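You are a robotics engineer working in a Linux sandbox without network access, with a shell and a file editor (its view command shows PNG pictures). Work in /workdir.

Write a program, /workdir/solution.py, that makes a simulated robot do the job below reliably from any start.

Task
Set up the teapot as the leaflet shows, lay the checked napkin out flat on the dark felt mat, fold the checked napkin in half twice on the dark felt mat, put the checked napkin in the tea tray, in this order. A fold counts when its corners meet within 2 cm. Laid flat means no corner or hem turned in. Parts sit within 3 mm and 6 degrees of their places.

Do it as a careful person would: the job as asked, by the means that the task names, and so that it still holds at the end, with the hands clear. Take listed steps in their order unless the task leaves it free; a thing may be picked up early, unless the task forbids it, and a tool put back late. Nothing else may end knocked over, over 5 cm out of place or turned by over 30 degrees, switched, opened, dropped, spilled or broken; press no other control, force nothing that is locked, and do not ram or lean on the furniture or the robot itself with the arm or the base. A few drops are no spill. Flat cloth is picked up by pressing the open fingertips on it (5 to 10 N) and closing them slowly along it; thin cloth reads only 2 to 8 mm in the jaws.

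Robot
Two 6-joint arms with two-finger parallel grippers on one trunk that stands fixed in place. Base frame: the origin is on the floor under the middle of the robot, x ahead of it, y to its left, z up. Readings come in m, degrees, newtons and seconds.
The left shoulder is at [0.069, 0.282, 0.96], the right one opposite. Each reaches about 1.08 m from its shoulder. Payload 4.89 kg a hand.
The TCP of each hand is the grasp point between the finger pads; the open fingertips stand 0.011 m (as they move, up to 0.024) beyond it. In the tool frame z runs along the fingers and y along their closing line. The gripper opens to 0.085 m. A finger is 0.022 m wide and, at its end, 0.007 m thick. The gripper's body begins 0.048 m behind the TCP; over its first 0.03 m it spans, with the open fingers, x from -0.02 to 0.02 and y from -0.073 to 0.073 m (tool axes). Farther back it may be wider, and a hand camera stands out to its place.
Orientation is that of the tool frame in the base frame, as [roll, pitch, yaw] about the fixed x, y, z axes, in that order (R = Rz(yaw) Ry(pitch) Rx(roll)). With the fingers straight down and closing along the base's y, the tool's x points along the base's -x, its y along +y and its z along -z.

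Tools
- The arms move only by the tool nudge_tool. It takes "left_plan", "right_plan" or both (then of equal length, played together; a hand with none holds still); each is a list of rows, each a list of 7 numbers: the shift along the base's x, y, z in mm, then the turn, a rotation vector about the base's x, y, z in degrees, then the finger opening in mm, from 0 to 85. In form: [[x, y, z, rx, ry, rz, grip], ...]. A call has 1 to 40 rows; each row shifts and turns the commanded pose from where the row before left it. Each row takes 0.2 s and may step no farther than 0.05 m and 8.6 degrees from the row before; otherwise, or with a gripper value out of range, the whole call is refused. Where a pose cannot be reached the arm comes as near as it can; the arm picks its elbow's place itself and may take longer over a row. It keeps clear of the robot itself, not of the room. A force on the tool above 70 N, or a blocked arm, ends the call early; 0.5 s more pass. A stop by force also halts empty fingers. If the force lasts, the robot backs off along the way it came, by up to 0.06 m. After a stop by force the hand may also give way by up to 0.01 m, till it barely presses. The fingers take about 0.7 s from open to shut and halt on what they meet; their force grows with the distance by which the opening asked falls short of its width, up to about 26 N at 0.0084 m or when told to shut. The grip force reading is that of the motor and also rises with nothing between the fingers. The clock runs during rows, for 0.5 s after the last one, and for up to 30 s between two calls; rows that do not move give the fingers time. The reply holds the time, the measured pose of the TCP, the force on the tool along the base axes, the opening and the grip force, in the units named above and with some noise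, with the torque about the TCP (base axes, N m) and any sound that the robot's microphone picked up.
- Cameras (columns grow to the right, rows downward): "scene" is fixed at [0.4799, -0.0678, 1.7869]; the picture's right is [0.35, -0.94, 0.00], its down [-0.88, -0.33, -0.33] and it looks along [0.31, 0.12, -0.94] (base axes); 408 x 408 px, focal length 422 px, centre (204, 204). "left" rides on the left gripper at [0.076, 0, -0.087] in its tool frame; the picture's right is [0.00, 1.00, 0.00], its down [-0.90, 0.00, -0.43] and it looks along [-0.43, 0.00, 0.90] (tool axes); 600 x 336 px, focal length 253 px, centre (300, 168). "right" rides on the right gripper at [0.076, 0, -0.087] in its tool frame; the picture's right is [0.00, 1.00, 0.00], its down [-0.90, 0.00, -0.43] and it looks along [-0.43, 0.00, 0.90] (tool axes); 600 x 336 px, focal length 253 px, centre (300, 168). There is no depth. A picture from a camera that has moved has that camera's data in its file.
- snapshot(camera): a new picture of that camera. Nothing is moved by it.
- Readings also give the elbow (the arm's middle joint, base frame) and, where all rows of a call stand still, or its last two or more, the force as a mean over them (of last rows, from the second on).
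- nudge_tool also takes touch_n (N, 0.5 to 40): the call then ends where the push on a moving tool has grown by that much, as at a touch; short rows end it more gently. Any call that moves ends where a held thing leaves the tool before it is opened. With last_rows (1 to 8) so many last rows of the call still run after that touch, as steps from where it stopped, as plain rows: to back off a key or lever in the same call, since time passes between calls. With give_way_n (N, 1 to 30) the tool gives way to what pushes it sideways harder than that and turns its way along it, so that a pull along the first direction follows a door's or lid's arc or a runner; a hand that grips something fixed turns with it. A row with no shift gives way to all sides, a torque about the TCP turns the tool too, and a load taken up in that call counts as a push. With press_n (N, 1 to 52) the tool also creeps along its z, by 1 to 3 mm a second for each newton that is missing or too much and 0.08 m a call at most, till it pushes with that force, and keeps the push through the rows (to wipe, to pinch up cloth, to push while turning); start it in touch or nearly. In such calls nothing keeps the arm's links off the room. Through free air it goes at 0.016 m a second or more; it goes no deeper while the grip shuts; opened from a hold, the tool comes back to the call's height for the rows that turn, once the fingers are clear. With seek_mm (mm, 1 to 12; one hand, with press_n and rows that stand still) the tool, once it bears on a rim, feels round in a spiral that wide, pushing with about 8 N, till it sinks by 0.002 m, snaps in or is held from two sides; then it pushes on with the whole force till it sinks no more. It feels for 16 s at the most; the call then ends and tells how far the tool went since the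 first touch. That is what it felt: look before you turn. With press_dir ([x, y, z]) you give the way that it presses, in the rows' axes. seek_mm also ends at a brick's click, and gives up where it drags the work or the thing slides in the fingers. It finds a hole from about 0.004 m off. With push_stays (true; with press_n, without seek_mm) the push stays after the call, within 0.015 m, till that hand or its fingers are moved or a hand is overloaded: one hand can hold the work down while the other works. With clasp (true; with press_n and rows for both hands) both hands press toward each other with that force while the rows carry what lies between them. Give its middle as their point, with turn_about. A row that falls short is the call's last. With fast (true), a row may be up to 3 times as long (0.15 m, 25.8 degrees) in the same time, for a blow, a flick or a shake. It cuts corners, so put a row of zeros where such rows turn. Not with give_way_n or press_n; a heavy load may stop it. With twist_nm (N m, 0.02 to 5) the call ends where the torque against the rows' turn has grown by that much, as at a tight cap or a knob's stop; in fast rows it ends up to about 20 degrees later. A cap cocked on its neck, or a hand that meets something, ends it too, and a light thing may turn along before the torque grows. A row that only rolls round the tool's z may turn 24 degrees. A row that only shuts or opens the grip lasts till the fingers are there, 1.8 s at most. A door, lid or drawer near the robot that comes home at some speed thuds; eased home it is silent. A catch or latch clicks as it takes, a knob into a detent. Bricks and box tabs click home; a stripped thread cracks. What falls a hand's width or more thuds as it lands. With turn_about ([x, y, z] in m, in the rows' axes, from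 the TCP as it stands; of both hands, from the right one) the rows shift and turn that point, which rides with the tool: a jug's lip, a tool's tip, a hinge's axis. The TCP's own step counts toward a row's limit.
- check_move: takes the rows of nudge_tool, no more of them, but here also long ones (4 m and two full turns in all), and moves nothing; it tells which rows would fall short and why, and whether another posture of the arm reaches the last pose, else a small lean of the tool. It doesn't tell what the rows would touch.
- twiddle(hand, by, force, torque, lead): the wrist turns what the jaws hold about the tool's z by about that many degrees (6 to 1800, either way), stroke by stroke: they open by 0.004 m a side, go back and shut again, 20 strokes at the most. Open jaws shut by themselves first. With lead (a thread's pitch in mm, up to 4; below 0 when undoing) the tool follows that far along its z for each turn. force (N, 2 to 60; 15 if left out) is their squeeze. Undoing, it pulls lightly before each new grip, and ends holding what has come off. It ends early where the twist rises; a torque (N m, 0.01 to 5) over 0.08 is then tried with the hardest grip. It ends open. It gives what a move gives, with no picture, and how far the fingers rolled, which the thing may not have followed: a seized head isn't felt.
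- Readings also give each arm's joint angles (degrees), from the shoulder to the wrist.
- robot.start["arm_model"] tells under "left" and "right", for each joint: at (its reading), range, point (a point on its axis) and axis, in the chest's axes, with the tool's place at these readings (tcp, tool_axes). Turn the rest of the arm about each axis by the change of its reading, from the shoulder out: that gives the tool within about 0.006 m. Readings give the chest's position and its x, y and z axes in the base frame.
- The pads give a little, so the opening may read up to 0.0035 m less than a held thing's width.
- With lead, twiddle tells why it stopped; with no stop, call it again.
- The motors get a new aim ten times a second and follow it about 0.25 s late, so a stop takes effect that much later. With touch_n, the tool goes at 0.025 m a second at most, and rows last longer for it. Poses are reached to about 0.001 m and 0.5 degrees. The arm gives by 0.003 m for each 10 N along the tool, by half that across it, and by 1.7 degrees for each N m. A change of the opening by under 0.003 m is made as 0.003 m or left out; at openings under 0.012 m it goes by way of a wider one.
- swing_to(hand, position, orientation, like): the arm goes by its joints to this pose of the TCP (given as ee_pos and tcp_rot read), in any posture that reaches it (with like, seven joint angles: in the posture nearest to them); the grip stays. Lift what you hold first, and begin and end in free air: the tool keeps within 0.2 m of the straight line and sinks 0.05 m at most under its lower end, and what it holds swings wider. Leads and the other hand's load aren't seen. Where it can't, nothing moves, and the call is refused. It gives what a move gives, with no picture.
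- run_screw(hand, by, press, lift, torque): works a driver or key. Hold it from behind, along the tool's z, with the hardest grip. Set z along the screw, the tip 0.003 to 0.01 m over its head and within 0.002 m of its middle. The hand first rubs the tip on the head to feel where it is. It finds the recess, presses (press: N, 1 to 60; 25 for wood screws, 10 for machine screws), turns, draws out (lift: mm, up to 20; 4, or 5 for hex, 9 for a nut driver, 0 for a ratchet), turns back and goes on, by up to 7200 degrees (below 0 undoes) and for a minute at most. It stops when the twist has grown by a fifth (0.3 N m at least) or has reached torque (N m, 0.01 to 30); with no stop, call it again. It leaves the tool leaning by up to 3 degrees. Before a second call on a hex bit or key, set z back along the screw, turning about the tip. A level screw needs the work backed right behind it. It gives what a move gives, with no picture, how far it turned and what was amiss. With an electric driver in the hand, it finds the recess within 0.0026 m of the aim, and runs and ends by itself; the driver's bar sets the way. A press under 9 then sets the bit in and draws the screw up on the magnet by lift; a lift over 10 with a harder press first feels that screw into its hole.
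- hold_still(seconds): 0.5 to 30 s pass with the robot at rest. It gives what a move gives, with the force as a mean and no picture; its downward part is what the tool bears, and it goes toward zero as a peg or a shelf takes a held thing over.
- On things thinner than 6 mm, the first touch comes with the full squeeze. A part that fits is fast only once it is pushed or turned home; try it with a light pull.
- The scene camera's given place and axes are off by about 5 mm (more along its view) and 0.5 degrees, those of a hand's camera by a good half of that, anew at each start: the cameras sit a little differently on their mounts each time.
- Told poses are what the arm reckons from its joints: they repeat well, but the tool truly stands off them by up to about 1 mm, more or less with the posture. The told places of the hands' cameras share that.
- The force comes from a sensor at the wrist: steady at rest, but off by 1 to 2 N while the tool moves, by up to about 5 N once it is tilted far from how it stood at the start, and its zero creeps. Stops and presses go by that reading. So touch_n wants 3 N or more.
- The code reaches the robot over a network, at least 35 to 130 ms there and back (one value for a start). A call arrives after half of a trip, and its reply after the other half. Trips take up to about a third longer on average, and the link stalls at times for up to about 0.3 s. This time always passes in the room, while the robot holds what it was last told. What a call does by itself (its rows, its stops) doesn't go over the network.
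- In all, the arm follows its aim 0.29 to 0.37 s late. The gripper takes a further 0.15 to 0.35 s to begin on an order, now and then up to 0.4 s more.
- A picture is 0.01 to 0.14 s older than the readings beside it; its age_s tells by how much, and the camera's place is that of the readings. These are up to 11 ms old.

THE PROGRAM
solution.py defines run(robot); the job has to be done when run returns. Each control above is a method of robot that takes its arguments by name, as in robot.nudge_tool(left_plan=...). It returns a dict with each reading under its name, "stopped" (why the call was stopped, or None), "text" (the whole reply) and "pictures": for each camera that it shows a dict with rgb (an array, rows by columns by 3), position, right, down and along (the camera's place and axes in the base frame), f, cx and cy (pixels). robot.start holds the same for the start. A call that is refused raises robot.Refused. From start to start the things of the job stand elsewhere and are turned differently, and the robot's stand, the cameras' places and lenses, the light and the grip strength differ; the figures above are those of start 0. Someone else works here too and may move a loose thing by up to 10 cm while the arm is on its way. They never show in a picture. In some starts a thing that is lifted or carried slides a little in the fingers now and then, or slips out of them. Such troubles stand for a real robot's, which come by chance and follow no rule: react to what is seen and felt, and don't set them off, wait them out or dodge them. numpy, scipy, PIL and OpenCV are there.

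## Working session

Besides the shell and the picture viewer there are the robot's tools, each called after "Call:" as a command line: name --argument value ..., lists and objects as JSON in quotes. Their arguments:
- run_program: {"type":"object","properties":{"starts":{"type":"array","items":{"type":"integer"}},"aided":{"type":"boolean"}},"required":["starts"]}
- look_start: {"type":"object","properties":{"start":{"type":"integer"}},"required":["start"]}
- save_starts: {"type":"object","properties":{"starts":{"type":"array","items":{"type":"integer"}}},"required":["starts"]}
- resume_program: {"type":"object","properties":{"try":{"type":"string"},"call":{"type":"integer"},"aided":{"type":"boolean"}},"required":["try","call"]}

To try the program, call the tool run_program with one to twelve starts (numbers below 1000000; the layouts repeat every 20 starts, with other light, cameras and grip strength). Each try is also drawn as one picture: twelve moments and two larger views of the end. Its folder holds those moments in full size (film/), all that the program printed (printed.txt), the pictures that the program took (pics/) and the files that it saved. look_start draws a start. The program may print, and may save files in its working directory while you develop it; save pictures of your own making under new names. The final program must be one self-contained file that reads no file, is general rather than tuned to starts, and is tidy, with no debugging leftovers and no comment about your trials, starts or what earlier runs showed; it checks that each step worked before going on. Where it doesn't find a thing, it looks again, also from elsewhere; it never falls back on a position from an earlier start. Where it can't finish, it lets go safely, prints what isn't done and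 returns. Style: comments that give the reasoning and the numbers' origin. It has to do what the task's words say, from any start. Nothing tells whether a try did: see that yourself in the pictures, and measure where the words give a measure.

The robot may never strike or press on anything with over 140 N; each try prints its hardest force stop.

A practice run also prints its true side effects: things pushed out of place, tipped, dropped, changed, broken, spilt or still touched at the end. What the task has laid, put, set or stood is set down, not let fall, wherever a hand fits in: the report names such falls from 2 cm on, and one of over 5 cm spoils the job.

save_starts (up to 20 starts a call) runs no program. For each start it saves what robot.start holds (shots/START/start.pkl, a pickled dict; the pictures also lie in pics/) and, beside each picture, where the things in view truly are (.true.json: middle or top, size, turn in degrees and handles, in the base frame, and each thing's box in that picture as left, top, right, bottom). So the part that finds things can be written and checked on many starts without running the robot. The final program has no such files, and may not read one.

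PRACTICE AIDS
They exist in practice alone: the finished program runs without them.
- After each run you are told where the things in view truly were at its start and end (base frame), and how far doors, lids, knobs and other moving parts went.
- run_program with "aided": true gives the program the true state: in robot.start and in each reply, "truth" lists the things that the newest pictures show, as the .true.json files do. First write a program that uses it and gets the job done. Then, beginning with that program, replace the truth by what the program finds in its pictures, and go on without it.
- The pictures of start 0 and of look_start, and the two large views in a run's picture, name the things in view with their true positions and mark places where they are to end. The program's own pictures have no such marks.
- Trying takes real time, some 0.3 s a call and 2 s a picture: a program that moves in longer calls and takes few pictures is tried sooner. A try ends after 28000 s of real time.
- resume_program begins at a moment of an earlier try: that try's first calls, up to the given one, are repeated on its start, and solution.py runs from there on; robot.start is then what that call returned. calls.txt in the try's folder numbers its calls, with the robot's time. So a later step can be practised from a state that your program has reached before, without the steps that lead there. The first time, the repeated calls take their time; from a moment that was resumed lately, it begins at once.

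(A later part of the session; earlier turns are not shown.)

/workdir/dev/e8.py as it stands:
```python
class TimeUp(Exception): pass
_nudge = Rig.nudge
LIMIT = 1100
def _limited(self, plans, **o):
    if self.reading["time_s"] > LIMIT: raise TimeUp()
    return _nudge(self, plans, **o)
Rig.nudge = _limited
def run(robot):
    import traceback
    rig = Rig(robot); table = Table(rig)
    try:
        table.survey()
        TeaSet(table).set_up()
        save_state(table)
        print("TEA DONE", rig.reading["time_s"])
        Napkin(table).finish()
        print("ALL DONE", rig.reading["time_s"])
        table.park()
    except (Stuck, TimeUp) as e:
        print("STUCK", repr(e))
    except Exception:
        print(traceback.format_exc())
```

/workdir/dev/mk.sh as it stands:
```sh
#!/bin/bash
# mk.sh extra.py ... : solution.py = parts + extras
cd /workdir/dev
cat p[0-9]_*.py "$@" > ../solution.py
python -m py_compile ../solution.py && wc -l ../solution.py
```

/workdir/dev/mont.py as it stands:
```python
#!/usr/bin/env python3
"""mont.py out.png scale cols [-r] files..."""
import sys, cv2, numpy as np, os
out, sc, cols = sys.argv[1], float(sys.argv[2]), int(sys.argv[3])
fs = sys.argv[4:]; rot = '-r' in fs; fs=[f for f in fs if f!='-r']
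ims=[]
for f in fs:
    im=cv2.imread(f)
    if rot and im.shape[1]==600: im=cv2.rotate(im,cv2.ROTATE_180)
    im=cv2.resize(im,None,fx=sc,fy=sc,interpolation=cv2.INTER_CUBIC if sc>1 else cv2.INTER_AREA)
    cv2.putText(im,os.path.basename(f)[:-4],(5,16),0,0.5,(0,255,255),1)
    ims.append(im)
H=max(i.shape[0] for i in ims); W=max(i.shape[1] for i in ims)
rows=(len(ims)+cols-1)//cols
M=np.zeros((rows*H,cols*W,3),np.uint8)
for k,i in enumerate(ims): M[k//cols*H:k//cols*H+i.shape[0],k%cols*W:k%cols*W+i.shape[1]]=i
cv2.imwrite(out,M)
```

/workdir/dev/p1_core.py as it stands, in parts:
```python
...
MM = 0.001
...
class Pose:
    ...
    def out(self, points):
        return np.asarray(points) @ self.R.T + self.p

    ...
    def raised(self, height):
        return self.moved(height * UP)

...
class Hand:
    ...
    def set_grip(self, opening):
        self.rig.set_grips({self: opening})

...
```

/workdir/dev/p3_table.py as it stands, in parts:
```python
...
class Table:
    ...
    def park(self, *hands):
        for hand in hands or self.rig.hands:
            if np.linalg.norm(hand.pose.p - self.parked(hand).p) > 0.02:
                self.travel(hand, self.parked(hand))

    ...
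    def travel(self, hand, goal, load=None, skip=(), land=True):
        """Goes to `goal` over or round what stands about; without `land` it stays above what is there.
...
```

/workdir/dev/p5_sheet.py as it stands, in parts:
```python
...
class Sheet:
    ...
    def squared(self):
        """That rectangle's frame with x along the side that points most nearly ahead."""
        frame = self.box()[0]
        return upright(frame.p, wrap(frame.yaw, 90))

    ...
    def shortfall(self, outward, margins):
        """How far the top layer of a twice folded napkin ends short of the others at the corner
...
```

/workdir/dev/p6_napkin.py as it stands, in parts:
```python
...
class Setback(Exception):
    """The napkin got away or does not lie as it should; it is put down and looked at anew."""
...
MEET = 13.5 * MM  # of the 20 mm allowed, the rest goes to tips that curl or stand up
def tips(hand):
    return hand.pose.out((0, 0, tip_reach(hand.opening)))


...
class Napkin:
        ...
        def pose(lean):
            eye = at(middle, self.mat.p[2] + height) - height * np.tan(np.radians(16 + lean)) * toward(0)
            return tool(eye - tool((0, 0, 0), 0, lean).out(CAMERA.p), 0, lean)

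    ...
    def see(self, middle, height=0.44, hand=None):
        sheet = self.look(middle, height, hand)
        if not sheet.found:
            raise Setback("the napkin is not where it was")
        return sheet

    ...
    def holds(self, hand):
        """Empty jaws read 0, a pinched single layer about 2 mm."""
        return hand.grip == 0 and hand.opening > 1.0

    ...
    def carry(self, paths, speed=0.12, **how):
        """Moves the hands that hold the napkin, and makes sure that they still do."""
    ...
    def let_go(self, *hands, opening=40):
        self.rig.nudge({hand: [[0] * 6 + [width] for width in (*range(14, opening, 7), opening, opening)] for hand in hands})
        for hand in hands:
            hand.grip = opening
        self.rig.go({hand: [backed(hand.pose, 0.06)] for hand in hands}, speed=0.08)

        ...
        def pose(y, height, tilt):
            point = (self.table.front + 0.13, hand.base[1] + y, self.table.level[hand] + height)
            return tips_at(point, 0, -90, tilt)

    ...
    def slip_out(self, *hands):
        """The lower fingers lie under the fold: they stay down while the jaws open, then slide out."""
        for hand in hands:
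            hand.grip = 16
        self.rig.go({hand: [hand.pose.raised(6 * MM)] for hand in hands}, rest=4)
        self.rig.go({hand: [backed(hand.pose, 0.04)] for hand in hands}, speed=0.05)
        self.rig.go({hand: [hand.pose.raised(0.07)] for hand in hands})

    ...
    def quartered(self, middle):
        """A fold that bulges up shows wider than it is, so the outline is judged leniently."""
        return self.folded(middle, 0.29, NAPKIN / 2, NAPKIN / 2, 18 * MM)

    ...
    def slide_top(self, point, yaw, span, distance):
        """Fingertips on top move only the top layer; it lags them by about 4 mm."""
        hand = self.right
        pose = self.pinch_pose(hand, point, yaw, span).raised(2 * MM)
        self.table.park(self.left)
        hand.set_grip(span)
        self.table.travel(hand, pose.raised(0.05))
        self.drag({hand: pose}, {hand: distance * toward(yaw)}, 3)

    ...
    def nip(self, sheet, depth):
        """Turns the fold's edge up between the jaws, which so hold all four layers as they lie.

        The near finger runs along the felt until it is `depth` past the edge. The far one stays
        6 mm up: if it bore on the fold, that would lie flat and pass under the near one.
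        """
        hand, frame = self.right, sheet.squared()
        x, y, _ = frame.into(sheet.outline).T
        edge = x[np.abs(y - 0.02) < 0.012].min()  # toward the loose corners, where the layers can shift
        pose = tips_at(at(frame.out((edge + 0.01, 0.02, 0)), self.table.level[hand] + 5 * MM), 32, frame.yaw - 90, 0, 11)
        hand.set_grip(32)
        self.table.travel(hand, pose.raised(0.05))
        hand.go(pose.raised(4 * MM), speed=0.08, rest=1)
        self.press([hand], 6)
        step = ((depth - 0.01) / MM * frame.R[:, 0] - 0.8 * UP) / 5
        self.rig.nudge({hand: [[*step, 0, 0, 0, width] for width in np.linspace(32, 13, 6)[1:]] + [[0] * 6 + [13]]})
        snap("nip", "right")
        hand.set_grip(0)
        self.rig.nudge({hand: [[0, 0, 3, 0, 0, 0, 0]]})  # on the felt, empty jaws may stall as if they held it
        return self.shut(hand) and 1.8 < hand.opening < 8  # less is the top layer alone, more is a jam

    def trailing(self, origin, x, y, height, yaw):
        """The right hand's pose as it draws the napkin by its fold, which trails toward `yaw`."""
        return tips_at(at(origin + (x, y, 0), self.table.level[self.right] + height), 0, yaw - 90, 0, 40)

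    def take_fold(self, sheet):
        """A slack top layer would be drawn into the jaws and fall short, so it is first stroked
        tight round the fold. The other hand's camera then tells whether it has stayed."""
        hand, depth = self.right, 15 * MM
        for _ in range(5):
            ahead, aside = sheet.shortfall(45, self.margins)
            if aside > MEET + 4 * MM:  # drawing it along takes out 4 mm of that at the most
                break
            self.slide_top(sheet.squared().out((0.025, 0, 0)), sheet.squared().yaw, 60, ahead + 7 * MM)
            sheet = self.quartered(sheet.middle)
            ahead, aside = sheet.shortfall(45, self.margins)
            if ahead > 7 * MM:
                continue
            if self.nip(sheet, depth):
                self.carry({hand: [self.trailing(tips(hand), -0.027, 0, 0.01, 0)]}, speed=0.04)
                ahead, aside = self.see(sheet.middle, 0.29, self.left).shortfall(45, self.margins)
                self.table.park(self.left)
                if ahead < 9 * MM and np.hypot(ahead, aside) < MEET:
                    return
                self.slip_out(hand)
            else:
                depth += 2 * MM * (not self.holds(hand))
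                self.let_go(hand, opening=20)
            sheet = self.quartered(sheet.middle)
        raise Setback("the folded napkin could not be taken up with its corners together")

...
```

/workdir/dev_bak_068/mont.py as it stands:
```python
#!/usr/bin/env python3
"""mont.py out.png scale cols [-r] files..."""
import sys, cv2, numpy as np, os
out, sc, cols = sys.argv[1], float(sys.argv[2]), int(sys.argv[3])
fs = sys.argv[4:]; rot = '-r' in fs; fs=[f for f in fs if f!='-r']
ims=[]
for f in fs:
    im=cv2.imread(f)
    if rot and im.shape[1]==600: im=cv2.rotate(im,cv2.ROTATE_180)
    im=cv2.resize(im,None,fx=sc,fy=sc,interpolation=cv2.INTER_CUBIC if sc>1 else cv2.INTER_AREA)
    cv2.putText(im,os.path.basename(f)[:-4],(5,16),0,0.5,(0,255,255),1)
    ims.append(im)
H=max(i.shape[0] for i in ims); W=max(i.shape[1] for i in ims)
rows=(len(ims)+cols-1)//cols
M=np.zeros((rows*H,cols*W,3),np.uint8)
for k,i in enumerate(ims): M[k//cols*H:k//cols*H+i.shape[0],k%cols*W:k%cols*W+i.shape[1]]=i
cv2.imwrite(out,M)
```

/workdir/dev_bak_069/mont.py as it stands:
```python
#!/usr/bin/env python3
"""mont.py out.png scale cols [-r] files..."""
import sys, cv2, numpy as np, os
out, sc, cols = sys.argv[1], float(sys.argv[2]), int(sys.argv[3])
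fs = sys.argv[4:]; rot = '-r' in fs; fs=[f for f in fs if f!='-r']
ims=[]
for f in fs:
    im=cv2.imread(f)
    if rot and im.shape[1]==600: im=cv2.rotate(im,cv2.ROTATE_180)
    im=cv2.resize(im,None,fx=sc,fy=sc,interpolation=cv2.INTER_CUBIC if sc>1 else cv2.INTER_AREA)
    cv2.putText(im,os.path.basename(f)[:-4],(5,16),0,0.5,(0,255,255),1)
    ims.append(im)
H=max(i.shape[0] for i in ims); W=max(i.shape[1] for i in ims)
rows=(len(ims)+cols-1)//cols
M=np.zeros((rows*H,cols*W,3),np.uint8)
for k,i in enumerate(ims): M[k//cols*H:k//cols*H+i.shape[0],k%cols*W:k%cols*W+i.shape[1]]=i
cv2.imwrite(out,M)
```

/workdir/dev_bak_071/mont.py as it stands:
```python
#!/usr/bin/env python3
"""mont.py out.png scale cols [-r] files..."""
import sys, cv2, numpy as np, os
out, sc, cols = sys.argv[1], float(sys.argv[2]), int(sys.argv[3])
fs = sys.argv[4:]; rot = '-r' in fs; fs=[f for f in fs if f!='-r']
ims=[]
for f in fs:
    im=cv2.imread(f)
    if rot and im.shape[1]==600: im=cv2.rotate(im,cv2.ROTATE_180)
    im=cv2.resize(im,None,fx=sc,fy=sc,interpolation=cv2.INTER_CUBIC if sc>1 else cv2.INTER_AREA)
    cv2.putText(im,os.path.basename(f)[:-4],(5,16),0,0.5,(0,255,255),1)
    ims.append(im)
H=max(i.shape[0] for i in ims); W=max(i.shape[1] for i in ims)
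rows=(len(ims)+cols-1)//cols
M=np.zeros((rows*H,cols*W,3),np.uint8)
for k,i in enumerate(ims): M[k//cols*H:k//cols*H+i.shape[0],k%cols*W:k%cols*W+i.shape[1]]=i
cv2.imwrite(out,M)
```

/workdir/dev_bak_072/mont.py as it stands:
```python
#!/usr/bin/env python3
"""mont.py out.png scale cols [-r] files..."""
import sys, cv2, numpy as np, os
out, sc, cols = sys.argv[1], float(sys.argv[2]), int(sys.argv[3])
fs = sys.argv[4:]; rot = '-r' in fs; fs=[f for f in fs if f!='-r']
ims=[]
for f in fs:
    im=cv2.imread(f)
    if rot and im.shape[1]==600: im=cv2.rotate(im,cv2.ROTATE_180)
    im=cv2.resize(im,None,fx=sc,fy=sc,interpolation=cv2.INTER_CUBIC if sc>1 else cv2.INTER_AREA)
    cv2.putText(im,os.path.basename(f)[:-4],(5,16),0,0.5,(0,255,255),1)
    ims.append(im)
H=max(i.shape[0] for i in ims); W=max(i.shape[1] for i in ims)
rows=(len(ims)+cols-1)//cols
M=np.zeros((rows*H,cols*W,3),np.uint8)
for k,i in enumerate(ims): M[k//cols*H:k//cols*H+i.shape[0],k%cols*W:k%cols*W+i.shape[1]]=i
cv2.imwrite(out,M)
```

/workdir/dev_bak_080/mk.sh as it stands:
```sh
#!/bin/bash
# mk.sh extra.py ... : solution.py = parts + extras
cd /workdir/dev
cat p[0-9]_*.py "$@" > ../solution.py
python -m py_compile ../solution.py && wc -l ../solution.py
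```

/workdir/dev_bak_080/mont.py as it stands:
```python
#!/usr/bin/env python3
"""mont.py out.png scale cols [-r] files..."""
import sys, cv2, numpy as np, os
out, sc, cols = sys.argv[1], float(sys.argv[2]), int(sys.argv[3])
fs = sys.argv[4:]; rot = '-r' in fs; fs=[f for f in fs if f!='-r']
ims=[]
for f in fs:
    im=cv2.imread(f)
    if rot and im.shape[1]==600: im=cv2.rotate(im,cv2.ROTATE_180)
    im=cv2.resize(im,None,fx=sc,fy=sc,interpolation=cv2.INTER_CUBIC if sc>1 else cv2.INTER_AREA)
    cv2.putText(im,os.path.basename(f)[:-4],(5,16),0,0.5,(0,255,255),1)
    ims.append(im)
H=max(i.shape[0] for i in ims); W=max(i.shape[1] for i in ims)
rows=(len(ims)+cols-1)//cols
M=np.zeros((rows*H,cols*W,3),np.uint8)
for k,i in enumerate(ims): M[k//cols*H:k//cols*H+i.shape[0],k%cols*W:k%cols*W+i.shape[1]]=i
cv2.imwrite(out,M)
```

```bash
cd /workdir/runs/081_start55; cut -c1-170 log.txt; python ../../dev/mont.py /workdir/v/a.png 1 4 0*.png
```

```text
feel right 742.318 743.546 [-0.8  0.2  0.8] 0.0
01look t 796.9 open 0.27 top 0.775 K [[903, 32, 746], [903, 13, 744], [896, 19, 747], [894, 31, 744]] near 10.0 all 20.0
folded? [0.1414 0.1502] 0.255 179.39 [ 0.8315 -0.0425  0.746 ]
short [ 4.3676 10.2781] 0.333
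02look t 810.7 open 0.26 top 0.774 K [[903, 32, 746], [907, 14, 744], [906, 19, 746], [894, 31, 744]] near 9.0 all 21.0
folded? [0.1376 0.1523] 0.247 178.083 [ 0.8362 -0.0423  0.746 ]
short [0.0557 9.3474] 0.329
03nip t 821.8 open 0.25 K [[903, 32, 746], [906, 14, 744], [885, 28, 746], [894, 31, 744]] tips [[420, 449, 987], [783, -21, 748]] w [15.5, 12.4]
shut [('right', 3.1, 15.0)]
04look t 839.5 open 0.25 top 0.79 K [[877, 36, 746], [878, 18, 745], [851, 34, 746], [870, 34, 744]] near 19.0 all 31.0
short [20.0256  0.5774] 0.282
05look t 852.9 open 0.27 top 0.777 K [[877, 36, 746], [878, 18, 745], [858, 35, 746], [870, 34, 744]] near 18.0 all 26.0
folded? [0.1417 0.1436] 0.246 91.791 [ 0.8073 -0.0365  0.746 ]
short [13.5151  2.8086] 0.329
06look t 867.0 open 0.25 top 0.774 K [[877, 36, 746], [882, 19, 744], [878, 35, 746], [870, 34, 744]] near 17.0 all 19.0
folded? [0.1404 0.1434] 0.239 1.508 [ 0.8179 -0.0357  0.746 ]
short [ 1.0013 -0.1727] 0.341
07nip t 877.8 open 0.25 K [[877, 36, 745], [882, 19, 744], [877, 35, 746], [870, 34, 744]] tips [[421, 450, 1000], [763, -17, 748]] w [85.3, 12.4]
shut [('right', 3.7, 16.9)]
08look t 894.0 open 0.26 top 0.774 K [[855, 36, 745], [858, 21, 745], [851, 35, 746], [850, 35, 744]] near 15.0 all 16.0
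short [5.1806 0.9549] 0.35
09stow t 902.3 open 0.23 K [[713, -36, 744], [729, -37, 745], [714, -40, 746], [714, -41, 744]] tips [[421, 449, 1000], [736, -154, 787]] w [85.3, 3.7]
10look t 916.4 open 0.26 top 0.769 K [[700, -237, 748], [715, -235, 748], [702, -242, 749], [702, -242, 747]] near 15.0 all 15.0
folded? [0.1423 0.1441] 0.247 92.479 [ 0.7737 -0.3032  0.749 ]
short [4.6781 2.0251] 0.346
ALL DONE
```

View /workdir/v/a.png

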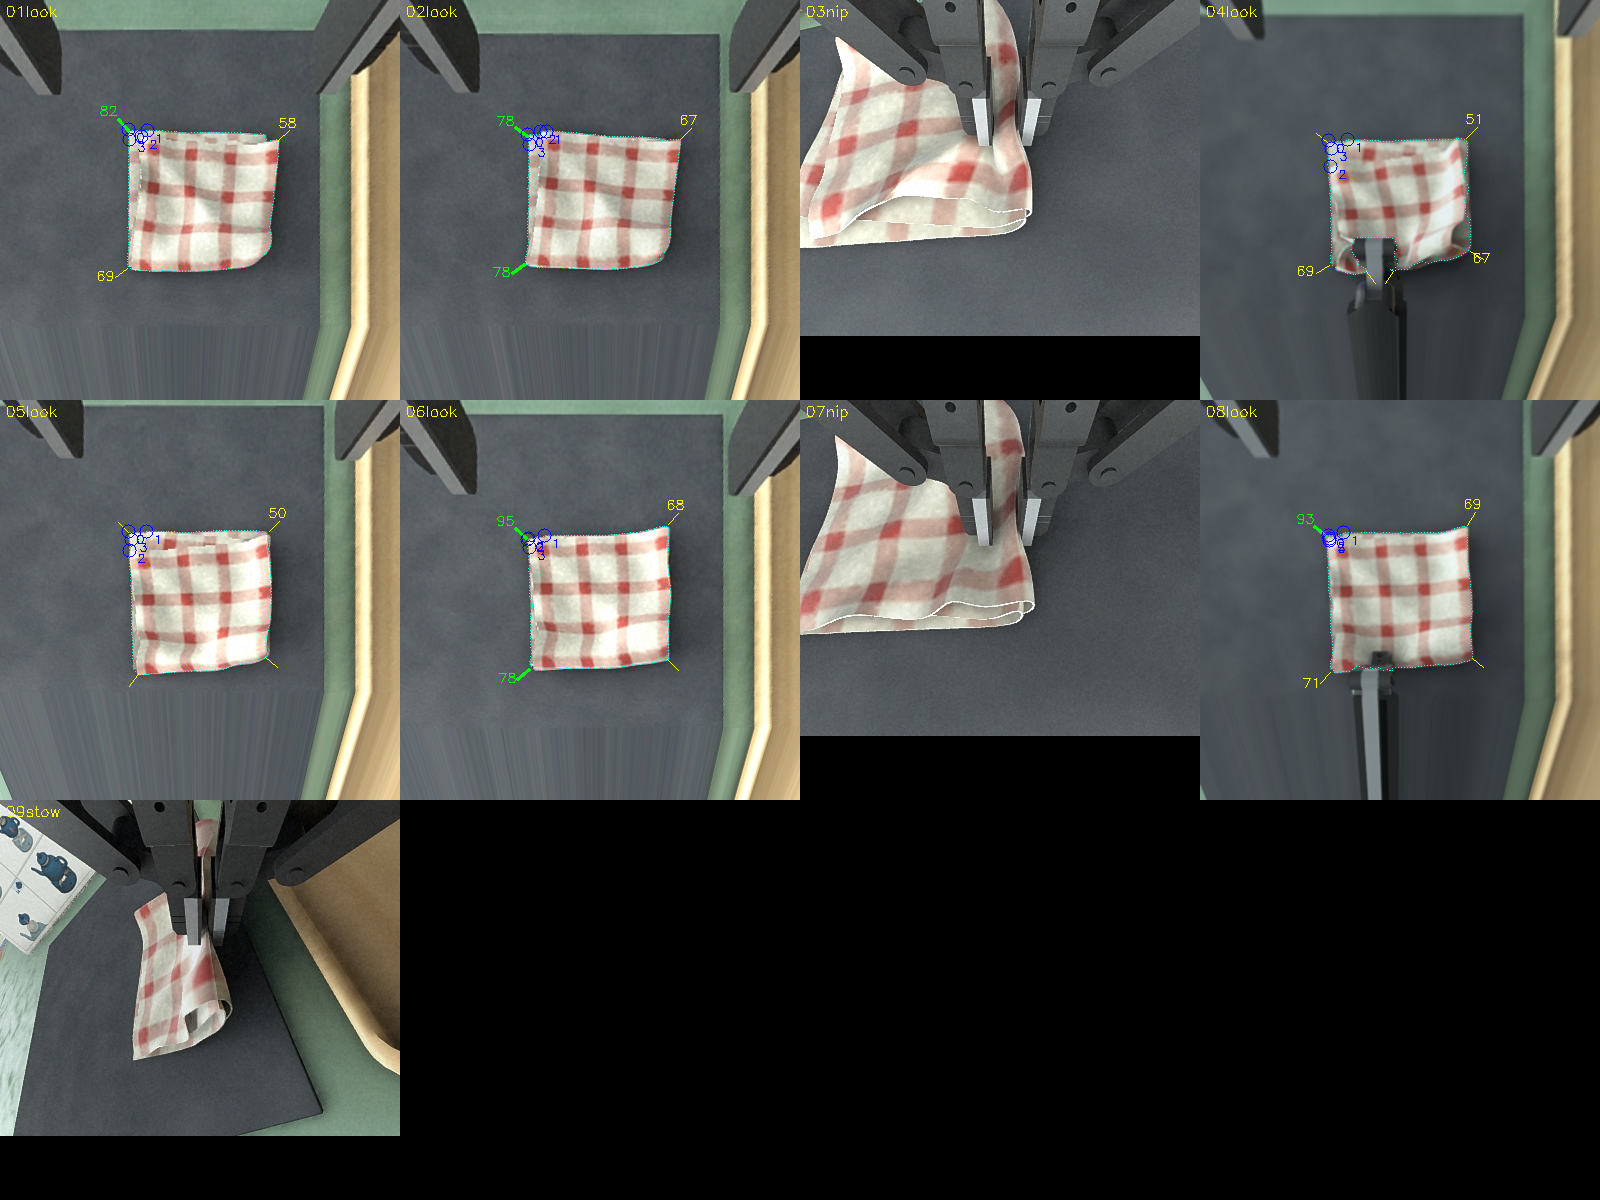

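```bash
cd /workdir/dev; python - <<'EOF'
s=open('p6_napkin.py').read()
a=s.index("        hand, depth = self.right, 15 * MM"); b=s.index('        raise Setback("the folded napkin could not be taken up with')
s=s[:a]+'''        hand, depth, stroked = self.right, 15 * MM, False
        for _ in range(10):
            ahead, aside = sheet.shortfall(45, self.margins)
            if aside > MEET + 4 * MM:  # drawing it along takes out 4 mm of that at the most
                break
            # A layer that overshoots hides the others, so one that is nearly flush is left alone.
            stroked = ahead > (7 if stroked else 2.5) * MM
            if stroked:
                self.slide_top(sheet.squared().out((0.025, 0, 0)), sheet.squared().yaw, 60, ahead + 5 * MM)
            elif self.nip(sheet, depth):
                self.carry({hand: [self.trailing(tips(hand), -0.027, 0, 0.01, 0)]}, speed=0.04)
                ahead, aside = self.see(sheet.middle, 0.29, self.left).shortfall(45, self.margins)
                self.table.park(self.left)
                if ahead < 9 * MM and np.hypot(ahead, aside) < MEET:
                    return
                self.slip_out(hand)
            else:
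                depth += 2 * MM * (not self.holds(hand))
                self.let_go(hand, opening=20)
            sheet = self.quartered(sheet.middle)
'''+s[b:]
s=s.replace("it lags them by about 4 mm","it lags them by 1 to 4 mm")
s=s.replace('''        hand.set_grip(32)
        self.table.travel(hand, pose.raised(0.05))''','''        self.table.park(self.left)
        hand.set_grip(32)
        self.table.travel(hand, pose.raised(0.05))''')
open('p6_napkin.py','w').write(s)
EOF
./mk.sh dbg.py e8.py
```

```text
2216 ../solution.py
```

Call:
run_program --starts '[100,101,102,103,104,105,106,107,108,109,110,111]' --aided true

```text
start 100: the program ran to its end; ended at 851 s after 429 calls; force stops 0; side effects: none; picture: runs/082_start100/film.png
truly, at the start (base frame, m): tealight glass middle [0.765, -0.06, 0.749], turned -12.0 degrees; tealight middle [0.672, -0.007, 0.751], turned 19.0 degrees; warmer cross middle [0.703, 0.22, 0.75], turned 25.0 degrees; teapot middle [0.952, 0.131, 0.781], turned -160.0 degrees; tea infuser middle [0.86, -0.037, 0.773], turned 97.0 degrees; teapot lid middle [0.784, 0.054, 0.759], turned -47.0 degrees; checked napkin middle [0.793, 0.402, 0.757], its own corners [[0.72, 0.49, 0.741], [0.764, 0.375, 0.743], [0.844, 0.32, 0.784], [0.82, 0.459, 0.741]], 30% lying open; dark felt mat top [0.828, 0.07, 0.743], turned 180.0 degrees; tea tray top [0.843, -0.26, 0.746], turned 180.0 degrees; tea tray middle [0.843, -0.26, 0.752], turned -90.0 degrees
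truly, at the end (base frame, m): tealight glass middle [0.971, -0.261, 0.758], turned -29.0 degrees; tealight middle [0.97, -0.262, 0.764], turned -4.0 degrees; warmer cross middle [0.97, -0.261, 0.789], turned -1.0 degrees; teapot middle [0.971, -0.259, 0.834], turned -91.0 degrees; tea infuser middle [0.97, -0.261, 0.852], turned 84.0 degrees; teapot lid middle [0.97, -0.261, 0.891], turned -70.0 degrees; checked napkin middle [0.768, -0.261, 0.749], its own corners [[0.697, -0.199, 0.747], [0.699, -0.2, 0.748], [0.699, -0.204, 0.756], [0.701, -0.204, 0.747]], 26% lying open; dark felt mat top [0.828, 0.07, 0.743], turned 180.0 degrees; tea tray top [0.843, -0.26, 0.746], turned 180.0 degrees
TEA DONE 409.6
ALL DONE 847.0

start 101: the program ran to its end; ended at 750 s after 379 calls; force stops 0; side effects: none; picture: runs/082_start101/film.png
truly, at the start (base frame, m): tealight glass middle [0.716, -0.19, 0.749], turned 104.0 degrees; tealight middle [0.701, -0.1, 0.751], turned 128.0 degrees; warmer cross middle [0.724, 0.044, 0.75], turned -48.0 degrees; teapot middle [0.907, 0.044, 0.781], turned 112.0 degrees; tea infuser middle [0.791, -0.19, 0.773], turned -86.0 degrees; teapot lid middle [0.853, -0.113, 0.759], turned 176.0 degrees; checked napkin middle [0.797, 0.299, 0.758], its own corners [[0.742, 0.395, 0.757], [0.775, 0.283, 0.741], [0.828, 0.185, 0.741], [0.843, 0.395, 0.741]], 33% lying open; dark felt mat top [0.828, -0.03, 0.743], turned 180.0 degrees; tea tray top [0.843, -0.36, 0.746], turned 180.0 degrees
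truly, at the end (base frame, m): tealight glass middle [0.971, -0.361, 0.758], turned 73.0 degrees; tealight middle [0.97, -0.361, 0.764], turned 105.0 degrees; warmer cross middle [0.97, -0.36, 0.789], turned -90.0 degrees; teapot middle [0.97, -0.359, 0.834], turned -91.0 degrees; tea infuser middle [0.97, -0.36, 0.852], turned -100.0 degrees; teapot lid middle [0.971, -0.36, 0.891], turned 159.0 degrees; checked napkin middle [0.775, -0.36, 0.749], its own corners [[0.706, -0.298, 0.748], [0.709, -0.296, 0.749], [0.707, -0.299, 0.754], [0.708, -0.3, 0.747]], 27% lying open; dark felt mat top [0.828, -0.03, 0.743], turned 180.0 degrees; tea tray top [0.843, -0.36, 0.746], turned 180.0 degrees
TEA DONE 355.8
ALL DONE 747.0

start 102: the program ran to its end; ended at 1104 s after 527 calls; force stops 0; side effects: none; picture: runs/082_start102/film.png
truly, at the start (base frame, m): tealight glass middle [0.927, -0.132, 0.749], turned 135.0 degrees; tealight middle [0.686, -0.18, 0.751], turned -68.0 degrees; warmer cross middle [0.661, -0.021, 0.75], turned 125.0 degrees; teapot middle [0.962, -0.008, 0.781], turned 20.0 degrees; tea infuser middle [0.807, -0.158, 0.773], turned 4.0 degrees; teapot lid middle [0.793, -0.004, 0.759], turned -169.0 degrees; checked napkin middle [0.885, 0.279, 0.758], its own corners [[0.853, 0.394, 0.741], [0.839, 0.276, 0.743], [0.888, 0.16, 0.741], [0.915, 0.322, 0.741]], 32% lying open; dark felt mat top [0.828, -0.03, 0.743], turned 180.0 degrees; tea tray top [0.843, -0.36, 0.746], turned 180.0 degrees; tea tray middle [0.843, -0.36, 0.752], turned -90.0 degrees; tea warmer middle [0.971, -0.36, 0.768], turned -90.0 degrees
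truly, at the end (base frame, m): tealight glass middle [0.971, -0.36, 0.758], turned 120.0 degrees; tealight middle [0.97, -0.36, 0.764], turned -99.0 degrees; warmer cross middle [0.97, -0.36, 0.789], turned 90.0 degrees; teapot middle [0.971, -0.36, 0.834], turned -89.0 degrees; tea infuser middle [0.972, -0.361, 0.852], turned -12.0 degrees; teapot lid middle [0.973, -0.361, 0.891], turned 166.0 degrees; checked napkin middle [0.852, -0.001, 0.748], its own corners [[0.97, -0.133, 0.756], [0.975, 0.07, 0.744], [0.761, 0.155, 0.749], [0.73, -0.11, 0.744]], 69% lying open; dark felt mat top [0.828, -0.03, 0.743], turned 180.0 degrees; tea tray top [0.843, -0.36, 0.746], turned 180.0 degrees
TEA DONE 344.4
starting on the napkin again: the corners do not meet
STUCK TimeUp()

start 103: the program ran to its end; ended at 709 s after 373 calls; force stops 0; side effects: none; picture: runs/082_start103/film.png
truly, at the start (base frame, m): tealight glass middle [0.712, -0.075, 0.749], turned 95.0 degrees; tealight middle [0.748, -0.198, 0.751], turned -11.0 degrees; warmer cross middle [0.742, 0.103, 0.75], turned -165.0 degrees; teapot middle [0.949, -0.011, 0.781], turned 2.0 degrees; tea infuser middle [0.919, -0.175, 0.773], turned 117.0 degrees; teapot lid middle [0.811, -0.122, 0.759], turned -95.0 degrees; checked napkin middle [0.782, 0.302, 0.757], its own corners [[0.75, 0.406, 0.741], [0.749, 0.27, 0.743], [0.795, 0.205, 0.741], [0.832, 0.363, 0.741]], 30% lying open; dark felt mat top [0.828, -0.03, 0.743], turned 180.0 degrees; tea tray top [0.843, -0.36, 0.746], turned 180.0 degrees; tea tray middle [0.843, -0.36, 0.752], turned -90.0 degrees; tea warmer middle [0.971, -0.36, 0.768], turned -90.0 degrees
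truly, at the end (base frame, m): tealight glass middle [0.97, -0.361, 0.758], turned 71.0 degrees; tealight middle [0.969, -0.361, 0.764], turned -85.0 degrees; warmer cross middle [0.97, -0.36, 0.789], turned -180.0 degrees; teapot middle [0.97, -0.359, 0.834], turned -89.0 degrees; tea infuser middle [0.969, -0.361, 0.852], turned 107.0 degrees; teapot lid middle [0.97, -0.361, 0.891], turned -108.0 degrees; checked napkin middle [0.775, -0.359, 0.75], its own corners [[0.698, -0.302, 0.749], [0.709, -0.299, 0.748], [0.707, -0.303, 0.756], [0.705, -0.302, 0.747]], 27% lying open; dark felt mat top [0.828, -0.03, 0.743], turned 180.0 degrees; tea tray top [0.843, -0.36, 0.746], turned 180.0 degrees
TEA DONE 328.8
ALL DONE 705.4

start 104: the program ran to its end; ended at 1101 s after 568 calls; force stops 0; side effects: none; picture: runs/082_start104/film.png
truly, at the start (base frame, m): tealight glass middle [0.647, -0.201, 0.749], turned -111.0 degrees; tealight middle [0.833, -0.253, 0.751], turned -98.0 degrees; warmer cross middle [0.73, -0.063, 0.75], turned -102.0 degrees; teapot middle [0.942, -0.09, 0.781], turned 131.0 degrees; tea infuser middle [0.747, -0.221, 0.773], turned 59.0 degrees; teapot lid middle [0.948, -0.255, 0.759], turned 104.0 degrees; checked napkin middle [0.815, 0.193, 0.757], its own corners [[0.764, 0.285, 0.743], [0.777, 0.164, 0.743], [0.816, 0.112, 0.743], [0.869, 0.241, 0.741]], 30% lying open; dark felt mat top [0.828, -0.13, 0.743], turned -180.0 degrees; tea tray top [0.843, -0.46, 0.746], turned -180.0 degrees; tea tray middle [0.843, -0.46, 0.752], turned -90.0 degrees
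truly, at the end (base frame, m): teapot middle [0.969, -0.459, 0.834], turned -90.0 degrees; teapot lid middle [0.969, -0.46, 0.891], turned 91.0 degrees; checked napkin middle [0.665, -0.099, 0.752], its own corners [[0.633, -0.259, 0.754], [0.656, -0.197, 0.744], [0.712, -0.044, 0.744], [0.755, -0.058, 0.744]], 33% lying open; dark felt mat top [0.828, -0.13, 0.743], turned -180.0 degrees; tea tray top [0.843, -0.46, 0.746], turned 180.0 degrees; tea tray middle [0.843, -0.46, 0.752], turned -90.0 degrees
TEA DONE 322.2
starting on the napkin again: the folded napkin could not be taken up with its corners together
starting on the napkin again: it did not open into a triangle
STUCK TimeUp()

start 105: the program ran to its end; ended at 1103 s after 566 calls; force stops 0; side effects: wj napkin is still touched; picture: runs/082_start105/film.png
truly, at the start (base frame, m): tealight glass middle [0.698, -0.155, 0.749], turned 68.0 degrees; tealight middle [0.727, -0.084, 0.751], turned -179.0 degrees; warmer cross middle [0.779, 0.058, 0.75], turned -91.0 degrees; teapot middle [0.927, 0.021, 0.781], turned -106.0 degrees; tea infuser middle [0.808, -0.121, 0.773], turned -174.0 degrees; teapot lid middle [0.928, -0.162, 0.759], turned -149.0 degrees; checked napkin middle [0.785, 0.303, 0.759], its own corners [[0.717, 0.389, 0.766], [0.751, 0.278, 0.743], [0.798, 0.203, 0.741], [0.827, 0.344, 0.742]], 28% lying open; dark felt mat top [0.828, -0.03, 0.743], turned 180.0 degrees; tea tray top [0.843, -0.36, 0.746], turned 180.0 degrees; tea tray middle [0.843, -0.36, 0.752], turned -90.0 degrees
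truly, at the end (base frame, m): warmer cross middle [0.97, -0.362, 0.789], turned -90.0 degrees; teapot middle [0.97, -0.359, 0.834], turned -90.0 degrees; tea infuser middle [0.97, -0.361, 0.852], turned 168.0 degrees; teapot lid middle [0.97, -0.361, 0.891], turned -161.0 degrees; checked napkin middle [0.843, -0.073, 0.749], its own corners [[0.9, -0.006, 0.747], [0.911, -0.01, 0.747], [0.913, -0.014, 0.75], [0.904, -0.021, 0.768]], 26% lying open; dark felt mat top [0.828, -0.03, 0.743], turned 180.0 degrees; tea tray top [0.843, -0.36, 0.746], turned 180.0 degrees; tea tray middle [0.843, -0.36, 0.752], turned -90.0 degrees; tea set leaflet middle [1.16, -0.025, 0.873], turned -88.0 degrees; tea warmer middle [0.971, -0.36, 0.768], turned -90.0 degrees
TEA DONE 335.1
starting on the napkin again: the corners do not meet
STUCK TimeUp()

start 106: the program ran to its end; ended at 1102 s after 541 calls; force stops 0; side effects: none; picture: runs/082_start106/film.png
truly, at the start (base frame, m): tealight glass middle [0.933, -0.15, 0.749], turned -108.0 degrees; tealight middle [0.999, -0.013, 0.751], turned 115.0 degrees; warmer cross middle [0.765, 0.065, 0.75], turned -92.0 degrees; teapot middle [0.908, 0.011, 0.781], turned -90.0 degrees; tea infuser middle [0.698, -0.092, 0.773], turned 26.0 degrees; teapot lid middle [0.795, -0.135, 0.759], turned -32.0 degrees; checked napkin middle [0.803, 0.327, 0.759], its own corners [[0.783, 0.429, 0.741], [0.772, 0.307, 0.743], [0.78, 0.251, 0.756], [0.863, 0.396, 0.741]], 27% lying open; dark felt mat top [0.828, -0.03, 0.743], turned 180.0 degrees; tea tray top [0.843, -0.36, 0.746], turned 180.0 degrees; tea tray middle [0.843, -0.36, 0.752], turned -90.0 degrees
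truly, at the end (base frame, m): warmer cross middle [0.97, -0.36, 0.789], turned -89.0 degrees; teapot middle [0.971, -0.359, 0.834], turned -90.0 degrees; tea infuser middle [0.972, -0.359, 0.852], turned -4.0 degrees; teapot lid middle [0.973, -0.359, 0.891], turned -50.0 degrees; checked napkin middle [0.811, -0.006, 0.745], its own corners [[0.741, 0.129, 0.744], [0.96, -0.038, 0.747], [0.957, -0.04, 0.751], [0.746, 0.125, 0.749]], 52% lying open; dark felt mat top [0.828, -0.03, 0.743], turned 180.0 degrees; tea tray top [0.843, -0.36, 0.746], turned 180.0 degrees; tea tray middle [0.843, -0.36, 0.752], turned -90.0 degrees; tea set leaflet middle [1.176, -0.076, 0.873], turned -87.0 degrees; tea warmer middle [0.971, -0.36, 0.768], turned -90.0 degrees
TEA DONE 354.1
starting on the napkin again: the napkin slipped
STUCK TimeUp()

start 107: the program ran to its end; ended at 774 s after 390 calls; force stops 0; side effects: none; picture: runs/082_start107/film.png
truly, at the start (base frame, m): tealight glass middle [0.668, -0.081, 0.749], turned 130.0 degrees; tealight middle [1.001, -0.109, 0.751], turned 118.0 degrees; warmer cross middle [0.752, 0.076, 0.75], turned 114.0 degrees; teapot middle [0.948, 0.077, 0.781], turned -155.0 degrees; tea infuser middle [0.911, -0.114, 0.773], turned -136.0 degrees; teapot lid middle [0.789, -0.079, 0.759], turned 61.0 degrees; checked napkin middle [0.816, 0.335, 0.758], its own corners [[0.718, 0.397, 0.741], [0.789, 0.305, 0.743], [0.846, 0.247, 0.741], [0.857, 0.427, 0.741]], 32% lying open; dark felt mat top [0.828, -0.03, 0.743], turned 180.0 degrees; tea tray top [0.843, -0.36, 0.746], turned 180.0 degrees
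truly, at the end (base frame, m): tealight glass middle [0.97, -0.361, 0.758], turned 106.0 degrees; tealight middle [0.97, -0.361, 0.764], turned 105.0 degrees; warmer cross middle [0.971, -0.361, 0.789], turned 90.0 degrees; teapot middle [0.97, -0.359, 0.834], turned -90.0 degrees; tea infuser middle [0.969, -0.361, 0.852], turned -153.0 degrees; teapot lid middle [0.97, -0.361, 0.891], turned 40.0 degrees; checked napkin middle [0.769, -0.354, 0.749], its own corners [[0.701, -0.291, 0.747], [0.701, -0.29, 0.748], [0.699, -0.295, 0.749], [0.705, -0.296, 0.747]], 27% lying open; dark felt mat top [0.828, -0.03, 0.743], turned 180.0 degrees; tea tray top [0.843, -0.36, 0.746], turned 180.0 degrees
TEA DONE 364.3
ALL DONE 769.6

start 108: the program ran to its end; ended at 759 s after 377 calls; force stops 0; side effects: none; picture: runs/082_start108/film.png
truly, at the start (base frame, m): tealight glass middle [0.67, -0.046, 0.749], turned 72.0 degrees; tealight middle [0.829, -0.07, 0.751], turned 175.0 degrees; warmer cross middle [0.748, 0.065, 0.75], turned -90.0 degrees; teapot middle [0.93, 0.078, 0.781], turned 158.0 degrees; tea infuser middle [0.922, -0.088, 0.773], turned -173.0 degrees; teapot lid middle [0.779, -0.152, 0.759], turned -84.0 degrees; checked napkin middle [0.805, 0.324, 0.759], its own corners [[0.777, 0.434, 0.741], [0.749, 0.311, 0.742], [0.784, 0.226, 0.741], [0.874, 0.367, 0.741]], 30% lying open; dark felt mat top [0.828, -0.03, 0.743], turned 180.0 degrees; tea tray top [0.843, -0.36, 0.746], turned 180.0 degrees; tea tray middle [0.843, -0.36, 0.752], turned -90.0 degrees; tea warmer middle [0.971, -0.36, 0.768], turned -90.0 degrees
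truly, at the end (base frame, m): tealight glass middle [0.97, -0.36, 0.758], turned 43.0 degrees; tealight middle [0.97, -0.36, 0.764], turned 153.0 degrees; warmer cross middle [0.97, -0.36, 0.789], turned -90.0 degrees; teapot middle [0.969, -0.36, 0.834], turned -90.0 degrees; tea infuser middle [0.969, -0.361, 0.852], turned 169.0 degrees; teapot lid middle [0.969, -0.361, 0.891], turned -100.0 degrees; checked napkin middle [0.772, -0.36, 0.75], its own corners [[0.7, -0.297, 0.747], [0.708, -0.299, 0.749], [0.706, -0.302, 0.754], [0.707, -0.3, 0.747]], 26% lying open; dark felt mat top [0.828, -0.03, 0.743], turned 180.0 degrees; tea tray top [0.843, -0.36, 0.746], turned 180.0 degrees
TEA DONE 355.2
ALL DONE 754.9

start 109: the program ran to its end; ended at 1101 s after 555 calls; force stops 0; side effects: none; picture: runs/082_start109/film.png
truly, at the start (base frame, m): tealight glass middle [0.746, -0.242, 0.749], turned 35.0 degrees; tealight middle [0.654, -0.281, 0.751], turned -117.0 degrees; warmer cross middle [0.751, -0.1, 0.75], turned 9.0 degrees; teapot middle [0.937, -0.046, 0.781], turned -133.0 degrees; tea infuser middle [0.953, -0.228, 0.773], turned 27.0 degrees; teapot lid middle [0.843, -0.253, 0.759], turned -165.0 degrees; checked napkin middle [0.889, 0.185, 0.757], its own corners [[0.816, 0.287, 0.741], [0.854, 0.181, 0.743], [0.978, 0.052, 0.748], [0.906, 0.232, 0.741]], 38% lying open; dark felt mat top [0.828, -0.13, 0.743], turned 180.0 degrees; tea tray top [0.843, -0.46, 0.746], turned 180.0 degrees
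truly, at the end (base frame, m): warmer cross middle [0.97, -0.461, 0.789], turned 0.0 degrees; teapot middle [0.97, -0.46, 0.834], turned -89.0 degrees; tea infuser middle [0.971, -0.461, 0.852], turned 12.0 degrees; teapot lid middle [0.972, -0.462, 0.891], turned -179.0 degrees; checked napkin middle [0.812, -0.098, 0.745], its own corners [[0.726, 0.028, 0.744], [0.961, -0.116, 0.744], [0.963, -0.12, 0.748], [0.729, 0.027, 0.745]], 52% lying open; dark felt mat top [0.828, -0.13, 0.743], turned 180.0 degrees; tea tray middle [0.843, -0.46, 0.752], turned -90.0 degrees; tea warmer middle [0.971, -0.46, 0.768], turned -90.0 degrees; tea set leaflet middle [1.187, -0.172, 0.873], turned -89.0 degrees
TEA DONE 297.1
starting on the napkin again: the folded napkin could not be taken up with its corners together
starting on the napkin again: a corner could not be pinched up
starting on the napkin again: no corner was to be had as it lay
STUCK TimeUp()

start 110: the program ran to its end; ended at 1101 s after 567 calls; force stops 0; side effects: wj napkin is still touched; picture: runs/082_start110/film.png
truly, at the start (base frame, m): tealight glass middle [0.746, -0.104, 0.749], turned 79.0 degrees; tealight middle [0.743, -0.184, 0.751], turned -108.0 degrees; warmer cross middle [0.735, 0.061, 0.75], turned -54.0 degrees; teapot middle [0.934, 0.004, 0.781], turned -88.0 degrees; tea infuser middle [0.939, -0.146, 0.773], turned -177.0 degrees; teapot lid middle [0.861, -0.152, 0.759], turned -76.0 degrees; checked napkin middle [0.814, 0.241, 0.758], its own corners [[0.786, 0.351, 0.741], [0.784, 0.232, 0.743], [0.807, 0.132, 0.745], [0.854, 0.306, 0.741]], 32% lying open; dark felt mat top [0.828, -0.03, 0.743], turned 180.0 degrees; tea tray top [0.843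, -0.36, 0.746], turned 180.0 degrees; tea tray middle [0.843, -0.36, 0.752], turned -90.0 degrees
truly, at the end (base frame, m): tealight glass middle [0.97, -0.361, 0.758], turned 54.0 degrees; warmer cross middle [0.97, -0.361, 0.789], turned -90.0 degrees; teapot middle [0.967, -0.361, 0.834], turned -91.0 degrees; tea infuser middle [0.966, -0.362, 0.852], turned 168.0 degrees; teapot lid middle [0.967, -0.362, 0.891], turned -95.0 degrees; checked napkin middle [0.726, -0.018, 0.749], its own corners [[0.718, 0.173, 0.741], [0.817, -0.027, 0.744], [0.663, -0.191, 0.77], [0.817, -0.035, 0.746]], 46% lying open; dark felt mat top [0.828, -0.03, 0.743], turned 180.0 degrees; tea tray top [0.843, -0.36, 0.746], turned 180.0 degrees; tea tray middle [0.843, -0.36, 0.752], turned -90.0 degrees; tea warmer middle [0.97, -0.361, 0.768], turned -90.0 degrees; tea set leaflet middle [1.17, -0.043, 0.873], turned -85.0 degrees
TEA DONE 483.3
starting on the napkin again: it does not come out flat
STUCK TimeUp()

start 111: the program ran to its end; ended at 749 s after 368 calls; force stops 0; side effects: none; picture: runs/082_start111/film.png
truly, at the start (base frame, m): tealight glass middle [0.764, -0.11, 0.749], turned 86.0 degrees; tealight middle [0.715, -0.172, 0.751], turned 4.0 degrees; warmer cross middle [0.753, 0.022, 0.75], turned 163.0 degrees; teapot middle [0.908, 0.011, 0.781], turned -90.0 degrees; tea infuser middle [0.878, -0.174, 0.773], turned 168.0 degrees; teapot lid middle [1.004, -0.019, 0.759], turned 92.0 degrees; checked napkin middle [0.811, 0.292, 0.758], its own corners [[0.741, 0.372, 0.741], [0.78, 0.262, 0.743], [0.853, 0.217, 0.77], [0.821, 0.366, 0.741]], 28% lying open; dark felt mat top [0.828, -0.03, 0.743], turned 180.0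 degrees; tea tray top [0.843, -0.36, 0.746], turned 180.0 degrees; tea tray middle [0.843, -0.36, 0.752], turned -90.0 degrees; tea warmer middle [0.971, -0.36, 0.768], turned -90.0 degrees
truly, at the end (base frame, m): tealight glass middle [0.97, -0.36, 0.758], turned 67.0 degrees; tealight middle [0.969, -0.361, 0.764], turned -12.0 degrees; warmer cross middle [0.97, -0.361, 0.789], turned 90.0 degrees; teapot middle [0.971, -0.358, 0.834], turned -89.0 degrees; tea infuser middle [0.97, -0.36, 0.852], turned 155.0 degrees; teapot lid middle [0.97, -0.359, 0.891], turned 72.0 degrees; checked napkin middle [0.766, -0.355, 0.748], its own corners [[0.698, -0.293, 0.747], [0.696, -0.297, 0.748], [0.695, -0.298, 0.757], [0.7, -0.295, 0.747]], 27% lying open; dark felt mat top [0.828, -0.03, 0.743], turned 180.0 degrees; tea tray top [0.843, -0.36, 0.746], turned 180.0 degrees
TEA DONE 322.8
ALL DONE 745.8
```

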